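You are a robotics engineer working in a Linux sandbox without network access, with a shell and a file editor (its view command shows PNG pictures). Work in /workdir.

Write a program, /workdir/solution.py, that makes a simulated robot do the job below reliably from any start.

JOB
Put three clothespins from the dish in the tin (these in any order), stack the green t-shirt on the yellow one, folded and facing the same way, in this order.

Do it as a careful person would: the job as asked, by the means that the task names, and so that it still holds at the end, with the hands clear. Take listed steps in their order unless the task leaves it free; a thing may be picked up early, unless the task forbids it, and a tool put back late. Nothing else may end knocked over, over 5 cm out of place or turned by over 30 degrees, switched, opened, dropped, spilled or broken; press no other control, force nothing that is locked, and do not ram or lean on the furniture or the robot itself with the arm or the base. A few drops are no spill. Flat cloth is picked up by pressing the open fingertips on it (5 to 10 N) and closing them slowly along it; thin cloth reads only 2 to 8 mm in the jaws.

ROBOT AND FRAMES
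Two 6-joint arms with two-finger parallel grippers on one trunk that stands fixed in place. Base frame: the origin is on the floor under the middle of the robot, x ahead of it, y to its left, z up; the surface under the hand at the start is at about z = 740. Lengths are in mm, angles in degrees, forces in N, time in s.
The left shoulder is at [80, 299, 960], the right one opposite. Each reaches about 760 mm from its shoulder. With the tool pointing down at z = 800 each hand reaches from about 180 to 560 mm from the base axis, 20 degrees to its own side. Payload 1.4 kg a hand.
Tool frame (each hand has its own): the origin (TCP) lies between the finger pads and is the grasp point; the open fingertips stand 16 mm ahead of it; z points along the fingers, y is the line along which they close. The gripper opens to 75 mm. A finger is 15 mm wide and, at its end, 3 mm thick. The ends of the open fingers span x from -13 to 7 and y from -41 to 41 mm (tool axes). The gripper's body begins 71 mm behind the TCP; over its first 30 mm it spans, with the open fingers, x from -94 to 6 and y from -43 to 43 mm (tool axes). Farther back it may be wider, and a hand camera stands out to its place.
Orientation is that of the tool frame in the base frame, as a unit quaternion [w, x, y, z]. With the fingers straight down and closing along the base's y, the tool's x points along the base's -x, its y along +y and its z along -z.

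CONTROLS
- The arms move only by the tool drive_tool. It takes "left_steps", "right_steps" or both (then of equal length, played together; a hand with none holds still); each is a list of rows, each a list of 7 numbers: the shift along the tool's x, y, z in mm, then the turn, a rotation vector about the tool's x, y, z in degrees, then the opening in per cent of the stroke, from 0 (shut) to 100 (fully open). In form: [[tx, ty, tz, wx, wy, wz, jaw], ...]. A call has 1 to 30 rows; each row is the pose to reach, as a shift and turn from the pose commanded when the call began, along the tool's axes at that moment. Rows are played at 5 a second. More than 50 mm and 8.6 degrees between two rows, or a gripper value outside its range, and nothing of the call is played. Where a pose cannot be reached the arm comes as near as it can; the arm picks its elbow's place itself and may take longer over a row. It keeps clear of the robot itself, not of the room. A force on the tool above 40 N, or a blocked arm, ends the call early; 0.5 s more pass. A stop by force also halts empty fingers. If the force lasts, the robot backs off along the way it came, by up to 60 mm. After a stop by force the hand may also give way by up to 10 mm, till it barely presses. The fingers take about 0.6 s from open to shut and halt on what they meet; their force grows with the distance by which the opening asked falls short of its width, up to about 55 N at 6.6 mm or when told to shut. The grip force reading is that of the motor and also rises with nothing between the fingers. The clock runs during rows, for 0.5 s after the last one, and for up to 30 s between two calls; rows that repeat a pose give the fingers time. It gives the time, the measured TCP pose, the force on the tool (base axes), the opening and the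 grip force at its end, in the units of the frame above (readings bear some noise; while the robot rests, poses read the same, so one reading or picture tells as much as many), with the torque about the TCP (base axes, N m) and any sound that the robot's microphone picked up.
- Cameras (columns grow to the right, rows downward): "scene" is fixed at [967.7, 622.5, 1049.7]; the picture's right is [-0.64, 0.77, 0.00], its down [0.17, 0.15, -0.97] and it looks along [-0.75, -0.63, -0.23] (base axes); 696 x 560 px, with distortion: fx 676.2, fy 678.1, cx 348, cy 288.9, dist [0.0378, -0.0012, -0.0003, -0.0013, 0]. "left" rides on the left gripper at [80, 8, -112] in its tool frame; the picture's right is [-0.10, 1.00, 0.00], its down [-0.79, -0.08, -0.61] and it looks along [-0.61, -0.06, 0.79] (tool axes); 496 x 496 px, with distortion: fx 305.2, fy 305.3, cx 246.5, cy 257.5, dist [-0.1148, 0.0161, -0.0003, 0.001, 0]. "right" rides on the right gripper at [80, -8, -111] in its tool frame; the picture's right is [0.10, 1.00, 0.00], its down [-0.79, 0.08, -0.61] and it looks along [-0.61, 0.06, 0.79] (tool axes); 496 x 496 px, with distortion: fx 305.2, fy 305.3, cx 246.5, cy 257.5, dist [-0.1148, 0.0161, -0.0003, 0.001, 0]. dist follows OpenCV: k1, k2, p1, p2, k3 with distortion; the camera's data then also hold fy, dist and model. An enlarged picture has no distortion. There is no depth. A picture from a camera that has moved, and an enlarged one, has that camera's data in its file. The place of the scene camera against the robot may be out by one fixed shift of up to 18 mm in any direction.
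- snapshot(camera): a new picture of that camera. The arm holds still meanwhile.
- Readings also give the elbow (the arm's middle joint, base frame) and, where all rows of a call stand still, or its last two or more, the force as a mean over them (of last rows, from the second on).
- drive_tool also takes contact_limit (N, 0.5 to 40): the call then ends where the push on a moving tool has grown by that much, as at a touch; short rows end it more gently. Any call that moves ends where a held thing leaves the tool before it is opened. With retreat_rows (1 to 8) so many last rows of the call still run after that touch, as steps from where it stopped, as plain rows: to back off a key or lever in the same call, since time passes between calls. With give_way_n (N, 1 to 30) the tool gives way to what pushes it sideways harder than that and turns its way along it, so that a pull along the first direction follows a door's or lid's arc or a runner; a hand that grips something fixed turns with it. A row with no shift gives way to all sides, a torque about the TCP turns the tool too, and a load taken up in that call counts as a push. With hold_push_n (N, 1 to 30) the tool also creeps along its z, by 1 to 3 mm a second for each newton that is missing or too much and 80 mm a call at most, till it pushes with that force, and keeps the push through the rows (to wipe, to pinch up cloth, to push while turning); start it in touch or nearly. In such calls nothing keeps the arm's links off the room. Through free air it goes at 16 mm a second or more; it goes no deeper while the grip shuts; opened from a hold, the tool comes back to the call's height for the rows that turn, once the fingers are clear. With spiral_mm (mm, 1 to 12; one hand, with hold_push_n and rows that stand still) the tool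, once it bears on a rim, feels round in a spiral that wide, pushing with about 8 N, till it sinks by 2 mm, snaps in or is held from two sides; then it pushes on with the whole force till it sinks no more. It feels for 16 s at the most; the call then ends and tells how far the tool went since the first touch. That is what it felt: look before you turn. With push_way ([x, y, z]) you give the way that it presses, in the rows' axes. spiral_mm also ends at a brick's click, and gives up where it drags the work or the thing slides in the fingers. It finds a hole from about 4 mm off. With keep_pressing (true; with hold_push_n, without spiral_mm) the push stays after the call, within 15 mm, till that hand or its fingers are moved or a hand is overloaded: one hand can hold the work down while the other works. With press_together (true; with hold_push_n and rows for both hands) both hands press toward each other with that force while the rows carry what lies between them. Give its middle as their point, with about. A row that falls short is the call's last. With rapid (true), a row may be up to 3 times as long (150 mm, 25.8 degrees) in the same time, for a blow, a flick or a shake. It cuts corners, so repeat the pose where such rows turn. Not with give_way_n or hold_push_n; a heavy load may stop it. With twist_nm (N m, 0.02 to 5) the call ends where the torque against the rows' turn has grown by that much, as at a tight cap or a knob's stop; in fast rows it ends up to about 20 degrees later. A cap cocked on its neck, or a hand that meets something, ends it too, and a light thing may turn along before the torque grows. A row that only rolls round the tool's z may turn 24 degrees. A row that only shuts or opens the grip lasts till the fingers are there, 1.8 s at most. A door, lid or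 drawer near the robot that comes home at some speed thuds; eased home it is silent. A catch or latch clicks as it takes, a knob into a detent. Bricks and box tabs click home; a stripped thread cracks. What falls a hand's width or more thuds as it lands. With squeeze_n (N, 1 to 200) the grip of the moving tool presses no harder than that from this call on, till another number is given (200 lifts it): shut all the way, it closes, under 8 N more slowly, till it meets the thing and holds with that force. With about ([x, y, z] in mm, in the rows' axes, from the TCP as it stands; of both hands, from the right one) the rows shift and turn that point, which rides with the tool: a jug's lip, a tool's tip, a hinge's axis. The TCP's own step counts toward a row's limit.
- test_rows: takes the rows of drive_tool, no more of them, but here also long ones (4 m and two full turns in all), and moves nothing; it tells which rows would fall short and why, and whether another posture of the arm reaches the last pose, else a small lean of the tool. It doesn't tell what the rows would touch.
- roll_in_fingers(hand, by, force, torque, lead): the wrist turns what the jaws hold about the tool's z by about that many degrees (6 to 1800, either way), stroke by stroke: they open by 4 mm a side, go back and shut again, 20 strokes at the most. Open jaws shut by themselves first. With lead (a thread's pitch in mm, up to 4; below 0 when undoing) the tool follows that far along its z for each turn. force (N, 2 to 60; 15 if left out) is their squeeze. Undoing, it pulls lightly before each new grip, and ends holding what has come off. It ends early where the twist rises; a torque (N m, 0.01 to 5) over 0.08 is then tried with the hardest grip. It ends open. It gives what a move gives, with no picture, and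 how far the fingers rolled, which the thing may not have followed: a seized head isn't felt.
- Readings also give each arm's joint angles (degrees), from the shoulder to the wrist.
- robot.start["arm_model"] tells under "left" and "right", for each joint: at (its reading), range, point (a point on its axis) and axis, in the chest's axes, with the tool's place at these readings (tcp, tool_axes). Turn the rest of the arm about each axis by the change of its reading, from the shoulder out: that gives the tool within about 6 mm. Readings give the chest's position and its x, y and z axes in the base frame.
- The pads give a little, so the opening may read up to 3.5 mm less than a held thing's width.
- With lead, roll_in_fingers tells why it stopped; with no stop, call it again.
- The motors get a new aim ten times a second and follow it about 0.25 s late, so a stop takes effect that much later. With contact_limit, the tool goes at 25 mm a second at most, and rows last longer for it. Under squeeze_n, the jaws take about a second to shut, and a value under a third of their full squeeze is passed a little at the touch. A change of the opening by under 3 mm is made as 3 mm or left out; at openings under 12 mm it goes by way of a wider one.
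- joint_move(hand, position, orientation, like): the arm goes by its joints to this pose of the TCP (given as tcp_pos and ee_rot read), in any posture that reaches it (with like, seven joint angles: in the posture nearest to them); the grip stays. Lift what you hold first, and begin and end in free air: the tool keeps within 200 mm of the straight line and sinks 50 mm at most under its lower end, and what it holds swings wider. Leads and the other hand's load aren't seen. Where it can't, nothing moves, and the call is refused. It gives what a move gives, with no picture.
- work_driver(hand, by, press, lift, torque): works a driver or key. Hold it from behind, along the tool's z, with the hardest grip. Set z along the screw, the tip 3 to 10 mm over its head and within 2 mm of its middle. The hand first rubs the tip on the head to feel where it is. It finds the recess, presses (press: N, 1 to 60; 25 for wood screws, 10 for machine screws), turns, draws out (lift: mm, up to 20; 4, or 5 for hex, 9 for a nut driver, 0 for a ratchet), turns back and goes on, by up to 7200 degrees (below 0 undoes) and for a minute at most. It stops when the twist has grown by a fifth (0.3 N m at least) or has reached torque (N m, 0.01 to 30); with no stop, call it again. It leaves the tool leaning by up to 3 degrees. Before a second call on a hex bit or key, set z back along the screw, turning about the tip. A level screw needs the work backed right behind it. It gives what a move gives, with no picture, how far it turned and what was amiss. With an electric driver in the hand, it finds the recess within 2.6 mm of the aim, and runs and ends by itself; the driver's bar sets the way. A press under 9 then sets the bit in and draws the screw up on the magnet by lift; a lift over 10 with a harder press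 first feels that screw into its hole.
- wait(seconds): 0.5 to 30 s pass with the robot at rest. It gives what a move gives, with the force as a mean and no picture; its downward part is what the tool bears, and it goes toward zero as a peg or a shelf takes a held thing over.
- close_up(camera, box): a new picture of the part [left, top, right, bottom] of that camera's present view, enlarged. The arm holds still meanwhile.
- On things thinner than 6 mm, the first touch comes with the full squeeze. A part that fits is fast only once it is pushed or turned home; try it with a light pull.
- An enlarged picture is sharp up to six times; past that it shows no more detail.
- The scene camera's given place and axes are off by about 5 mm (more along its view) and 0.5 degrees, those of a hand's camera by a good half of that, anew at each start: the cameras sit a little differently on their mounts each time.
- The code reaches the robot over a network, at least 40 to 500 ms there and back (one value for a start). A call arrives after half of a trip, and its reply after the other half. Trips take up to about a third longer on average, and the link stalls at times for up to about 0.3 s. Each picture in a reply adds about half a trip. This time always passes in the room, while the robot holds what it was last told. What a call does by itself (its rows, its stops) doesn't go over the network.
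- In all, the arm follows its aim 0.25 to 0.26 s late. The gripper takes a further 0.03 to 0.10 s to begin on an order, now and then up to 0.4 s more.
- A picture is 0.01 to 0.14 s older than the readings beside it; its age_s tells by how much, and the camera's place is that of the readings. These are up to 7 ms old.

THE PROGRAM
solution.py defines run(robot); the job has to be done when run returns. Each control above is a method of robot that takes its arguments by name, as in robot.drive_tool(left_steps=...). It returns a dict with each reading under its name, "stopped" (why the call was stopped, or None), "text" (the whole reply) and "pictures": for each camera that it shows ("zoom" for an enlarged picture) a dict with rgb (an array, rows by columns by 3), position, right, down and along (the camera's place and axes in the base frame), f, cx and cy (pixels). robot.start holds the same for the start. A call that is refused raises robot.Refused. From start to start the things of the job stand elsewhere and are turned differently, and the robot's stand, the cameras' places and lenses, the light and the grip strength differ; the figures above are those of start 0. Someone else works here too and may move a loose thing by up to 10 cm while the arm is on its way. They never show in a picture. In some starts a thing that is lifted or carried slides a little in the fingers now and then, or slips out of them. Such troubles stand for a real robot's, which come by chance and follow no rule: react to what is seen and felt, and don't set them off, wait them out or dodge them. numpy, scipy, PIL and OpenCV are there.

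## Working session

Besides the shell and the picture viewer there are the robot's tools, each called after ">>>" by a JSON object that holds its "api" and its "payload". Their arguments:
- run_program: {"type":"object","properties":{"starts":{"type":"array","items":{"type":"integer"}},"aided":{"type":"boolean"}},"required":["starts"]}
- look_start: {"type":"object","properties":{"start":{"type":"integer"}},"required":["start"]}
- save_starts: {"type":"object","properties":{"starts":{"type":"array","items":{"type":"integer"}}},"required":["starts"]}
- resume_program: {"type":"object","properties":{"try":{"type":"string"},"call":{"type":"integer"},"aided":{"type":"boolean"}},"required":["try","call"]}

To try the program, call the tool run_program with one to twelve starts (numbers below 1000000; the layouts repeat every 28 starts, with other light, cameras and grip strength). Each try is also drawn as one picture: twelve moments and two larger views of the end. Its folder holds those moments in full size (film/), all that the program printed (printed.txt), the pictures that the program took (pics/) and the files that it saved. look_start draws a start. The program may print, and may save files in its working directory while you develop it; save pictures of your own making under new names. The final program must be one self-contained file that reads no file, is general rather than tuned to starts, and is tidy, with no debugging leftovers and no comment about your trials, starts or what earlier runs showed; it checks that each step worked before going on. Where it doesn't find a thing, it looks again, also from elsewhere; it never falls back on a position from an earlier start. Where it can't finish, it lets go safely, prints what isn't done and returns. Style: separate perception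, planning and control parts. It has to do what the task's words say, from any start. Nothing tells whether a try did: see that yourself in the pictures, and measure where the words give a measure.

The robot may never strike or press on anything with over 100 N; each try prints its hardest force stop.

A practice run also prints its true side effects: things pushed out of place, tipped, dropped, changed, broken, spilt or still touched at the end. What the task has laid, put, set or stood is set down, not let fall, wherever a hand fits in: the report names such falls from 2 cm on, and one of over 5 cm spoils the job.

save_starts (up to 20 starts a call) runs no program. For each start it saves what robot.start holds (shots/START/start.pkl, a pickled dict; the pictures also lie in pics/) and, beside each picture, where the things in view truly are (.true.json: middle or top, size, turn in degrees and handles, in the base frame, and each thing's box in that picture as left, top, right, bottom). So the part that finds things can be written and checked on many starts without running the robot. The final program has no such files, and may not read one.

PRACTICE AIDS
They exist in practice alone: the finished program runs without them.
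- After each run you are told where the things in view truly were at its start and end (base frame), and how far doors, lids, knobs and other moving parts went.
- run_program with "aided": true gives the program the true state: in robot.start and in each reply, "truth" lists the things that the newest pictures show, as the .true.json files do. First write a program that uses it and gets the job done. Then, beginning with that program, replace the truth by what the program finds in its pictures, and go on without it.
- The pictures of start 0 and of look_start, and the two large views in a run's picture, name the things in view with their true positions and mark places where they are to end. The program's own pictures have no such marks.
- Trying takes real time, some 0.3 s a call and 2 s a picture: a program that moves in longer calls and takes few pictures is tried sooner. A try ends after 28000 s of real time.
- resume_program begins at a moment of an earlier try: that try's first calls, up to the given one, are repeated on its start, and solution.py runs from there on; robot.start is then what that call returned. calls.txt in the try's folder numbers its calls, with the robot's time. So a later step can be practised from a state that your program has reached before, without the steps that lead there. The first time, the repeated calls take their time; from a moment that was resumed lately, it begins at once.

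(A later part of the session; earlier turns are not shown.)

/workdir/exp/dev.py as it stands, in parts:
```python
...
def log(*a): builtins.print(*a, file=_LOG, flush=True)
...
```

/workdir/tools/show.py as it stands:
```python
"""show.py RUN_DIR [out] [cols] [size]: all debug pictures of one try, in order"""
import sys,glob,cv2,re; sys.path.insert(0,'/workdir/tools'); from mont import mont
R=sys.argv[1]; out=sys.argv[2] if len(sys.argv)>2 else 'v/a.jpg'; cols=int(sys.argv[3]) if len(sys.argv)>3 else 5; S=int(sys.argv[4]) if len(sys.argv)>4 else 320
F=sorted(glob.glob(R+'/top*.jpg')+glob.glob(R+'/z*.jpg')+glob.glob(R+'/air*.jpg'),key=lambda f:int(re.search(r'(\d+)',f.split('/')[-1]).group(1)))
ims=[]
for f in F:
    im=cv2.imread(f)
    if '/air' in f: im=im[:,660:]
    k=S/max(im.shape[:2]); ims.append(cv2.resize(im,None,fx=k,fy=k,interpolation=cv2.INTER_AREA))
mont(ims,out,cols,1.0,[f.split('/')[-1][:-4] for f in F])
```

View /workdir/v/a.jpg

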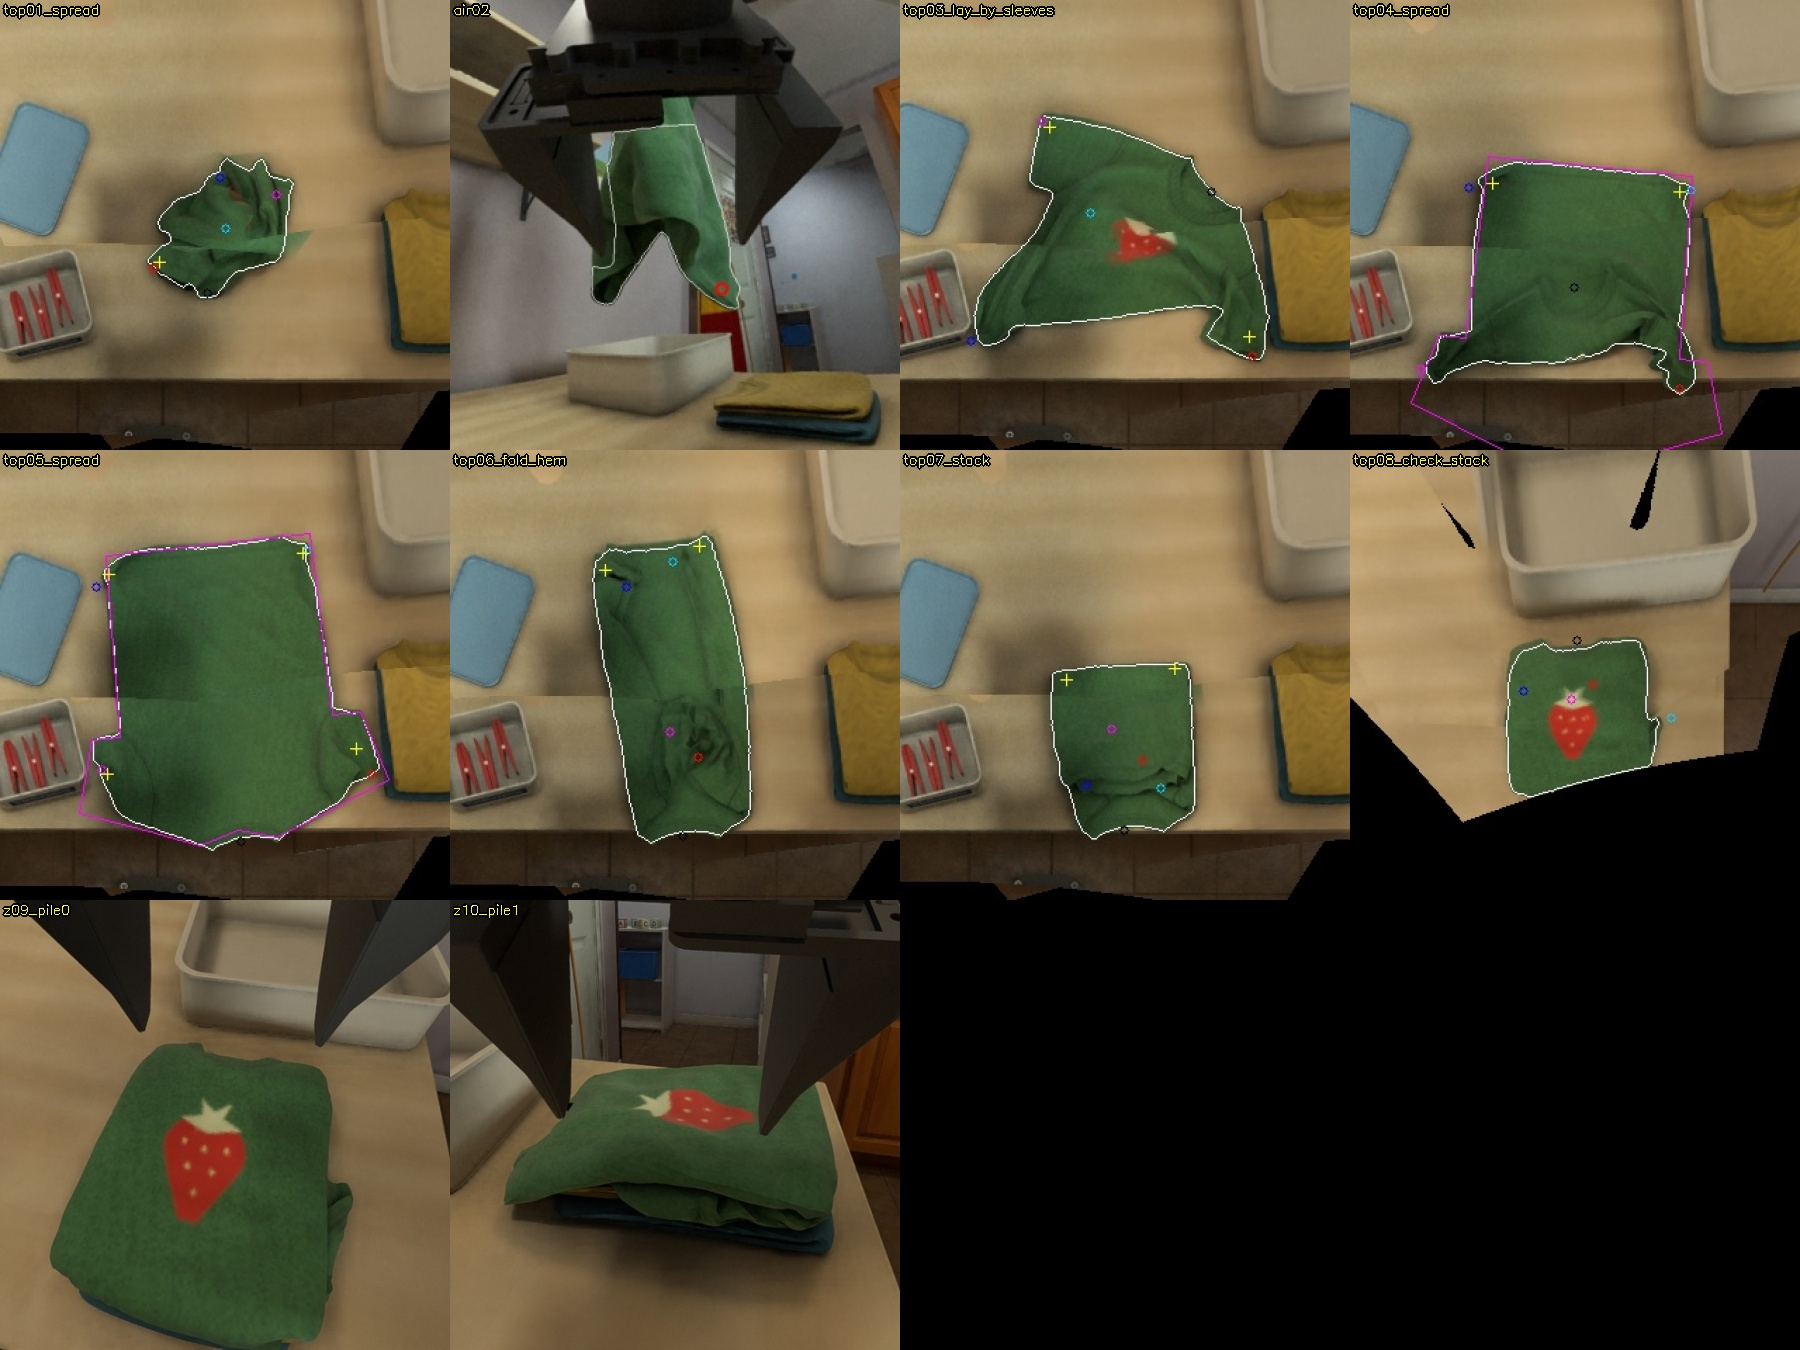

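```bash
cd /workdir; python3 tools/show.py runs/020_start6 v/a.jpg 6 310; python3 tools/show.py runs/020_start12 v/b.jpg 6 310; cat > tools/ev.sh <<'E'
#!/bin/bash
# events of the shirt part
sed -n '/^BED/,$p' $1/log.txt | grep -v '^FIT' | grep -v '^#' | grep -v '^  ' | sed -e "s/'own_corners'://; s/'top_z'.*//; s/\.0\([],]\)/\1/g; s/, /,/g; s/np.float64//; s/'lies_open'//; s/'neck'/n/" | cut -c1-${2:-220}
E
chmod +x tools/ev.sh; tools/ev.sh runs/020_start6; echo; tools/ev.sh runs/020_start12
```

```text
BED Flat(collar=array([242.6, 58.3]),yaw=4)
LOOK 1 spread call 74 area 22664 middle [513.1  92.8] emblem 0 { [[497,137,741],[517,87,742],[499,-23,741],[432,132,741]],n: [489,63,797],: 0.18,
FLAT (Flat(collar=array([380. ,144.5]),yaw=(32.29389287631631)),100964.0)
PINCH left [513.5  -3. ] 18
LOW 852.5999999999999 [ 449.8  111.6 1275.6]
CORNER [499.9 113.2 921. ] holder [ 449.3  110.  1340.5] { [[496,109,885],[423,48,1042],[466,93,1348],[416,124,932]],n: [470,164,1170],: 0.11,
LENGTH 423
TAUT 438 { [[477,-204,1259],[460,18,1132],[487,255,1263],[462,-25,1024]],n: [496,202,1123],: 0.22,
LOW 941.0 [ 450.2  -29.2 1418. ]
CORNER [453.7  40.  975. ] holder [ 450.   -28.7 1418.3] { [[464,-48,1421],[389,-30,1182],[458,51,941],[464,-56,1121]],n: [495,4,1013],: 0.1,
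LENGTH 449
TAUT 487 { [[475,-228,1261],[462,17,1155],[496,315,1268],[456,-47,1027]],n: [477,178,1114],: 0.24,
LOOK 4 lay_by_sleeves call 119 area 66668 middle [434.1  44.6] emblem 0 { [[331,-203,758],[413,3,742],[338,281,753],[583,-29,747]],n: [469,178,742],: 0.48,
PINCH left [351.  260.8] 105
PINCH right [578.9 -28.8] 24
TAUT 436 { [[459,-19,933],[484,245,1014],[475,272,1222],[480,-173,1249]],n: [511,54,1152],: 0.18,
LOOK 5 spread call 137 area 92196 middle [409.   62.4] emblem 0 { [[580,-51,742],[514,242,752],[273,261,741],[283,-184,770]],n: [392,36,749],: 0.63,
FLAT (Flat(collar=array([155.4, 30.1]),yaw=(8.332508221938017)),4364.0)
PINCH left [514.8 228.9] 0
PINCH right [574.1 -42. ] 24
TAUT 291 { [[357,-79,1172],[348,210,1188],[292,246,835],[365,-85,832]],n: [351,69,766],: 0.13,
LOOK 6 spread call 153 area 137068 middle [453.4  89.5] emblem 2916 { [[669,-49,742],[640,236,751],[306,308,751],[302,-89,741]],n: [256,65,700],: 0.91,
FLAT (Flat(collar=array([241.4, 78.1]),yaw=(3.0425922754122676)),424.0)
PINCH left [ 323.5 -109. ] 3
LOW 973.5 [ 448.2  110.1 1414.5]
CORNER [500.7 138.9 987.5] holder [ 448.2  110.1 1414.5] { [[416,69,1097],[508,158,951],[436,46,1004],[444,77,1409]],n: [503,68,1257],: 0.14,
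LENGTH 431
TAUT 419 { [[530,235,957],[402,-43,962],[400,-141,1282],[492,255,1265]],n: [472,93,1312],: 0.16,
LOW 862.5 [ 449.9  -27.5 1417.5]
CORNER [ 395.3  -36.  1009. ] holder [ 450.6  -29.4 1469.2] { [[311,40,939],[405,79,1092],[376,-16,1434],[301,66,1013]],n: [385,84,1255],: 0.08,
LENGTH 464
PRINT Trying again: the t-shirt does not come taut.
LOOK 9 spread call 198 area 40884 middle [559.8  64.5] emblem 64 { [[449,81,743],[491,-2,742],[506,-105,742],[500,208,749]],n: [575,70,742],: 0.29,
FLAT (Flat(collar=array([492.8,-12.2]),yaw=(13.309520273863019)),84556.0)
PINCH right [527.2 -84.9] 9
LOW 829.4000000000001 [ 449.8  -29.5 1276.4]
CORNER [443.1 -10.6 893. ] holder [ 450.   -29.7 1362.3] { [[425,-14,868],[450,-46,1023],[476,-34,1365],[458,12,910]],n: [535,-11,1145],: 0.11,
LENGTH 470
TAUT 486 { [[471,318,1273],[488,92,1084],[488,-220,1265],[474,270,1278]],n: [522,30,1193],: 0.28,
LOOK 11 lay_by_sleeves call 226 area 53900 middle [400.9  63.8] emblem 1632 { [[303,279,742],[532,92,746],[333,-198,744],[335,246,748]],n: [454,26,747],: 0.4,
PINCH right [ 336.  -178.1] 44
PINCH left [526.  90.] 9
TAUT 340 { [[490,225,948],[467,207,1253],[478,-131,1217],[450,-61,879]],n: [447,-136,1124],: 0.13,
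LOOK 12 spread call 240 area 119616 middle [430.7  74.2] emblem 1708 { [[535,284,742],[256,227,701],[310,-113,749],[646,-43,746]],n: [394,-118,742],: 0.82,
FLAT (Flat(collar=array([215.1, 68.4]),yaw=(-3.532644460631246)),22924.0)
PINCH left [310.1 -98.5] 0
LOW 923.9000000000001 [ 450.7  110.6 1415.9]
CORNER [377.7 110.5 953.9] holder [ 450.7  110.6 1416. ] { [[376,124,918],[406,141,1082],[450,113,1425],[440,44,960]],n: [360,103,1200],: 0.1,
LENGTH 468
TAUT 485 { [[472,-220,1265],[469,18,1080],[469,272,1276],[494,-44,997]],n: [488,192,1114],: 0.19,
LOOK 14 lay_by_sleeves call 267 area 79964 middle [445.1  55.1] emblem 0 { [[315,-193,745],[507,23,749],[262,272,741],[625,-22,746]],n: [475,195,742],: 0.58,
PINCH left [288.5 259. ] 0
PINCH right [620.1 -22. ] 33
TAUT 436 { [[476,-52,912],[497,246,972],[475,274,1230],[479,-174,1233]],n: [519,77,1205],: 0.17,
LOOK 15 spread call 285 area 107212 middle [433.8  46.1] emblem 184 { [[601,-118,742],[591,194,751],[255,249,725],[283,-177,759]],n: [370,56,746],: 0.75,
FLAT (Flat(collar=array([178.9, 50.4]),yaw=(0.01018676227499283)),404.0)
PINCH left [588.9 182.8] 15
PINCH right [584.2 -92.2] 129
TAUT 264 { [[384,-52,1159],[354,195,1194],[360,222,840],[350,-111,851]],n: [347,56,778],: 0.14,
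LOOK 16 spread call 300 area 134568 middle [456.1  68.9] emblem 2804 { [[677,-48,743],[643,221,753],[285,227,741],[362,-105,745]],n: [253,50,709],: 0.9,
FLAT (Flat(collar=array([246.9, 40.5]),yaw=(6.704890302639076)),876.0)
PINCH left [ 343.5 -117. ] 9
LOW 983.4000000000001 [ 448.3  109.2 1415.4]
CORNER [458.2 166.  993.4] holder [ 448.2  109.4 1415.6] { [[441,53,1112],[450,169,961],[450,43,1013],[477,102,1414]],n: [501,113,1257],: 0.12,
LENGTH 426
TAUT 394 { [[414,114,1033],[474,-92,1194],[455,-91,1163],[499,225,1277]],n: [476,131,1158],: 0.18,
LOW 952.7 [ 450.3  -26.9 1417.7]
CORNER [ 378.8    0.5 1018.7] holder [ 450.2  -26.9 1418. ] { [[387,-3,1056],[451,14,1311],[364,71,1221],[330,26,967]],n: [379,50,1118],: 0.1,
LENGTH 407
TAUT 496 { [[437,61,1021],[472,-142,1187],[443,-83,1152],[476,315,1254]],n: [463,156,1227],: 0.23,
LOOK 19 lay_by_sleeves call 344 area 47280 middle [392.5  51.5] emblem 1396 { [[518,44,742],[339,-119,742],[433,-88,746],[304,257,755]],n: [348,152,745],: 0.34,
PINCH left [325.  264.5] 15
PINCH right [506.  46.] 21
TAUT 337 { [[487,-122,1241],[489,-126,937],[486,150,844],[472,203,1239]],n: [424,172,1085],: 0.11,
LOOK 20 spread call 358 area 120480 middle [438.6  55.1] emblem 2808 { [[246,-113,723],[538,-146,747],[661,174,745],[268,233,744]],n: [440,174,742],: 0.82,
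FLAT (Flat(collar=array([181.3, 88.4]),yaw=(-15.3609081850783)),19784.0)
PINCH left [283.5 -97. ] 0
LOW 962.9000000000001 [ 448.4  108.8 1415.9]
CORNER [490.1  88.2 980.9] holder [ 448.4  108.8 1416. ] { [[475,96,1409],[536,79,1175],[493,82,944],[390,63,1090]],n: [431,79,980],: 0.12,
LENGTH 438
TAUT 480 { [[481,260,1277],[497,69,1129],[484,-220,1257],[483,167,969]],n: [481,-79,1042],: 0.19,
Traceback (most recent call last):
RuntimeError: time cap


BED Flat(collar=array([195., 73.]),yaw=8)
LOOK 1 spread call 65 area 26416 middle [437.3 123.3] emblem 0 { [[516,125,741],[444,116,741],[388,219,741],[492,44,741]],n: [353,143,745],: 0.21,
FLAT (Flat(collar=array([324.1,195.9]),yaw=(14.694412729592997)),95392.0)
PINCH left [494.   39.9] 9
LOW 858.7 [ 449.6  120.  1275.7]
CORNER [478.9 152.2 925. ] holder [ 449.9  122.2 1333.6] { [[426,57,1070],[481,165,903],[478,113,915],[462,99,1340]],n: [401,89,1112],: 0.11,
LENGTH 411
TAUT 402 { [[485,100,1070],[498,-148,1264],[465,-144,1270],[488,245,1274]],n: [420,67,1251],: 0.25,
LOW 943.2 [ 451.9  -19.7 1417.2]
CORNER [416.4  33.5 977.2] holder [ 451.9  -19.7 1417.2] { [[541,-15,1138],[479,-16,1429],[446,-21,1421],[426,32,965]],n: [509,46,1210],: 0.11,
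LENGTH 445
TAUT 482 { [[489,76,1088],[496,-191,1263],[464,-183,1273],[468,326,1273]],n: [515,68,1215],: 0.32,
LOOK 4 lay_by_sleeves call 109 area 46064 middle [374.9  50.4] emblem 1700 { [[514,96,742],[320,-160,747],[329,-152,762],[303,272,741]],n: [427,66,746],: 0.35,
PINCH right [ 326.  -144.1] 22
PINCH left [486.2  86.8] 0
TAUT 296 { [[483,206,1279],[478,-88,1232],[465,-87,1235],[451,97,922]],n: [430,-64,1131],: 0.16,
LOOK 5 spread call 122 area 66152 middle [382.6  99.1] emblem 20 { [[312,243,757],[314,-59,761],[252,-76,754],[581,169,750]],n: [392,-13,742],: 0.48,
FLAT (Flat(collar=array([161.1, 76.6]),yaw=(17.330630184409543)),36608.0)
PINCH left [258. -66.] 0
LOW 922.4000000000001 [ 449.5  119.4 1414.4]
CORNER [424.1 120.3 944.4] holder [ 449.4  119.4 1414.4] { [[417,133,915],[530,99,1089],[442,116,1427],[464,92,937]],n: [373,96,1180],: 0.09,
LENGTH 471
TAUT 466 { [[469,-200,1265],[461,28,1101],[465,295,1275],[495,-51,968]],n: [517,189,1071],: 0.23,
LOOK 7 lay_by_sleeves call 148 area 88084 middle [446.1  60.6] emblem 0 { [[310,-174,744],[447,18,753],[286,265,758],[639,-34,749]],n: [523,203,743],: 0.64,
PINCH left [303.4 268.1] 17
PINCH right [575.9 -20.1] 279
TAUT 400 { [[455,-87,962],[484,211,992],[463,255,1237],[541,-119,1265]],n: [503,84,1220],: 0.16,
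LOOK 8 spread call 165 area 88852 middle [392.2  35.9] emblem 0 { [[536,-114,743],[538,190,749],[275,260,760],[329,-91,757]],n: [342,73,747],: 0.63,
FLAT (Flat(collar=array([163.4, 52.4]),yaw=(-3.52398098258343)),24780.0)
PINCH left [522.1 172. ] 3
PINCH right [ 518.9 -110.8] 24
TAUT 294 { [[315,-43,1179],[319,239,1187],[308,269,854],[323,-66,845]],n: [299,105,785],: 0.14,
LOOK 9 spread call 181 area 131408 middle [405.2 104.9] emblem 3144 { [[637,-11,742],[591,277,742],[303,262,743],[336,-70,741]],n: [206,89,717],: 0.91,
LOOK 10 spread call 187 area 130292 middle [405.2 103.6] emblem 3220 { [[637,-11,742],[591,277,742],[303,262,743],[336,-70,741]],n: [206,89,717],: 0.91,
FLAT (Flat(collar=array([196.1, 70.7]),yaw=(7.846198023360052)),2108.0)
PINCH left [346.1 -94.5] 3
LOW 963.0999999999999 [ 451.4  120.6 1416.1]
CORNER [427.5 102.7 985.1] holder [ 451.3  120.6 1416.2] { [[469,84,1126],[488,159,964],[432,109,972],[462,90,1411]],n: [426,85,1168],: 0.13,
LENGTH 432
TAUT 451 { [[487,208,991],[407,-74,1006],[479,-176,1268],[490,269,1270]],n: [517,50,1234],: 0.26,
LOOK 12 lay_by_sleeves call 214 area 92500 middle [445.9  65. ] emblem 0 { [[604,222,744],[569,-50,742],[330,-165,748],[333,251,752]],n: [417,37,766],: 0.68,
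PINCH right [ 321.5 -153. ] 46
PINCH left [581.  159.5] 15
TAUT 458 { [[509,316,1250],[497,126,1101],[476,-165,1237],[466,129,952]],n: [475,-78,1111],: 0.17,
LOOK 13 spread call 233 area 78880 middle [406.1  82.1] emblem 20 { [[308,269,771],[468,144,754],[308,-161,750],[582,178,752]],n: [468,-60,746],: 0.57,
FLAT (Flat(collar=array([186.7,103.6]),yaw=(-14.18780866401554)),43536.0)
PINCH left [287.1 256.8] 0
LOW 998.0 [ 450.7  120.9 1415. ]
CORNER [ 395.2   88.1 1020. ] holder [ 450.7  121.  1415. ] { [[437,80,1429],[488,132,1249],[385,89,997],[547,112,1099]],n: [453,137,1022],: 0.11,
LENGTH 400
TAUT 459 { [[477,263,1301],[508,146,1145],[470,-193,1261],[488,183,971]],n: [494,-49,1076],: 0.17,
LOOK 15 lay_by_sleeves call 262 area 97084 middle [435.2  67.8] emblem 1060 { [[345,244,772],[476,142,753],[307,-172,750],[624,197,752]],n: [533,-48,742],: 0.69,
PINCH right [ 311.8 -154.3] 80
PINCH left [606.5 188.1] 18
TAUT 455 { [[465,180,938],[463,-96,974],[464,-171,1232],[476,288,1274]],n: [526,61,1203],: 0.19,
LOOK 16 spread call 281 area 92764 middle [431.5  76.9] emblem 0 { [[592,240,742],[584,-56,743],[285,-158,746],[299,271,765]],n: [398,63,746],: 0.66,
FLAT (Flat(collar=array([269. ,122.8]),yaw=(-18.48964675488585)),47468.0)
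PINCH left [ 292.3 -145.7] 33
LOW 918.5 [ 450.3  119.2 1416.5]
CORNER [487.1  64.1 944.5] holder [ 450.3  119.2 1416.4] { [[488,61,917],[438,52,1082],[467,112,1439],[403,142,954]],n: [514,149,1183],: 0.1,
LENGTH 477
TAUT 492 { [[474,-214,1270],[439,18,1122],[483,294,1269],[474,-47,977]],n: [490,190,1056],: 0.24,
LOOK 18 lay_by_sleeves call 308 area 93880 middle [449.8  70.5] emblem 0 { [[305,-167,745],[438,-13,742],[323,263,761],[639,-44,747]],n: [552,196,742],: 0.68,
PINCH left [317.2 268.9] 3
PINCH right [592.4 -16.4] 251
TAUT 402 { [[461,-80,947],[482,205,991],[458,262,1261],[526,-127,1267]],n: [510,56,1196],: 0.17,
LOOK 19 spread call 325 area 94160 middle [384.1  31.5] emblem 0 { [[546,-118,742],[531,189,750],[298,266,758],[330,-126,753]],n: [367,29,746],: 0.66,
FLAT (Flat(collar=array([165.6, 38.5]),yaw=(-1.3356118544797586)),21136.0)
PINCH left [516.9 168.8] 0
PINCH right [ 528.9 -112.8] 32
TAUT 294 { [[315,-43,1180],[319,238,1187],[305,260,847],[324,-61,856]],n: [308,89,785],: 0.15,
LOOK 20 spread call 341 area 133428 middle [403.4 111.2] emblem 3144 { [[638,-11,742],[586,290,746],[239,285,742],[342,-56,741]],n: [205,88,718],: 0.92,
LOOK 21 spread call 347 area 131860 middle [403.5 109.1] emblem 3260 { [[638,-11,742],[586,290,746],[239,285,742],[342,-56,741]],n: [205,88,718],: 0.92,
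FLAT (Flat(collar=array([196.7, 75.1]),yaw=(7.7455065586709075)),1684.0)
PINCH left [354.6 -86.1] 3
LOW 971.5 [ 449.3  118.5 1415.5]
CORNER [443.7 104.3 993.5] holder [ 449.3  118.5 1415.4] { [[407,128,1141],[514,106,974],[446,116,972],[465,84,1410]],n: [400,90,1183],: 0.11,
LENGTH 422
TAUT 433 { [[501,229,1000],[482,-79,1026],[479,-171,1264],[488,257,1278]],n: [448,72,1167],: 0.2,
LOW 945.5 [ 447.   -20.3 1416.5]
CORNER [460.   39.6 975.5] holder [ 447.2  -20.3 1416.6] { [[444,59,955],[408,84,1128],[461,-29,1426],[374,0,969]],n: [478,14,1193],: 0.09,
LENGTH 446
TAUT 488 { [[473,332,1261],[443,126,1262],[478,-200,1268],[470,291,1213]],n: [463,35,1153],: 0.23,
Traceback (most recent call last):
RuntimeError: time cap
```

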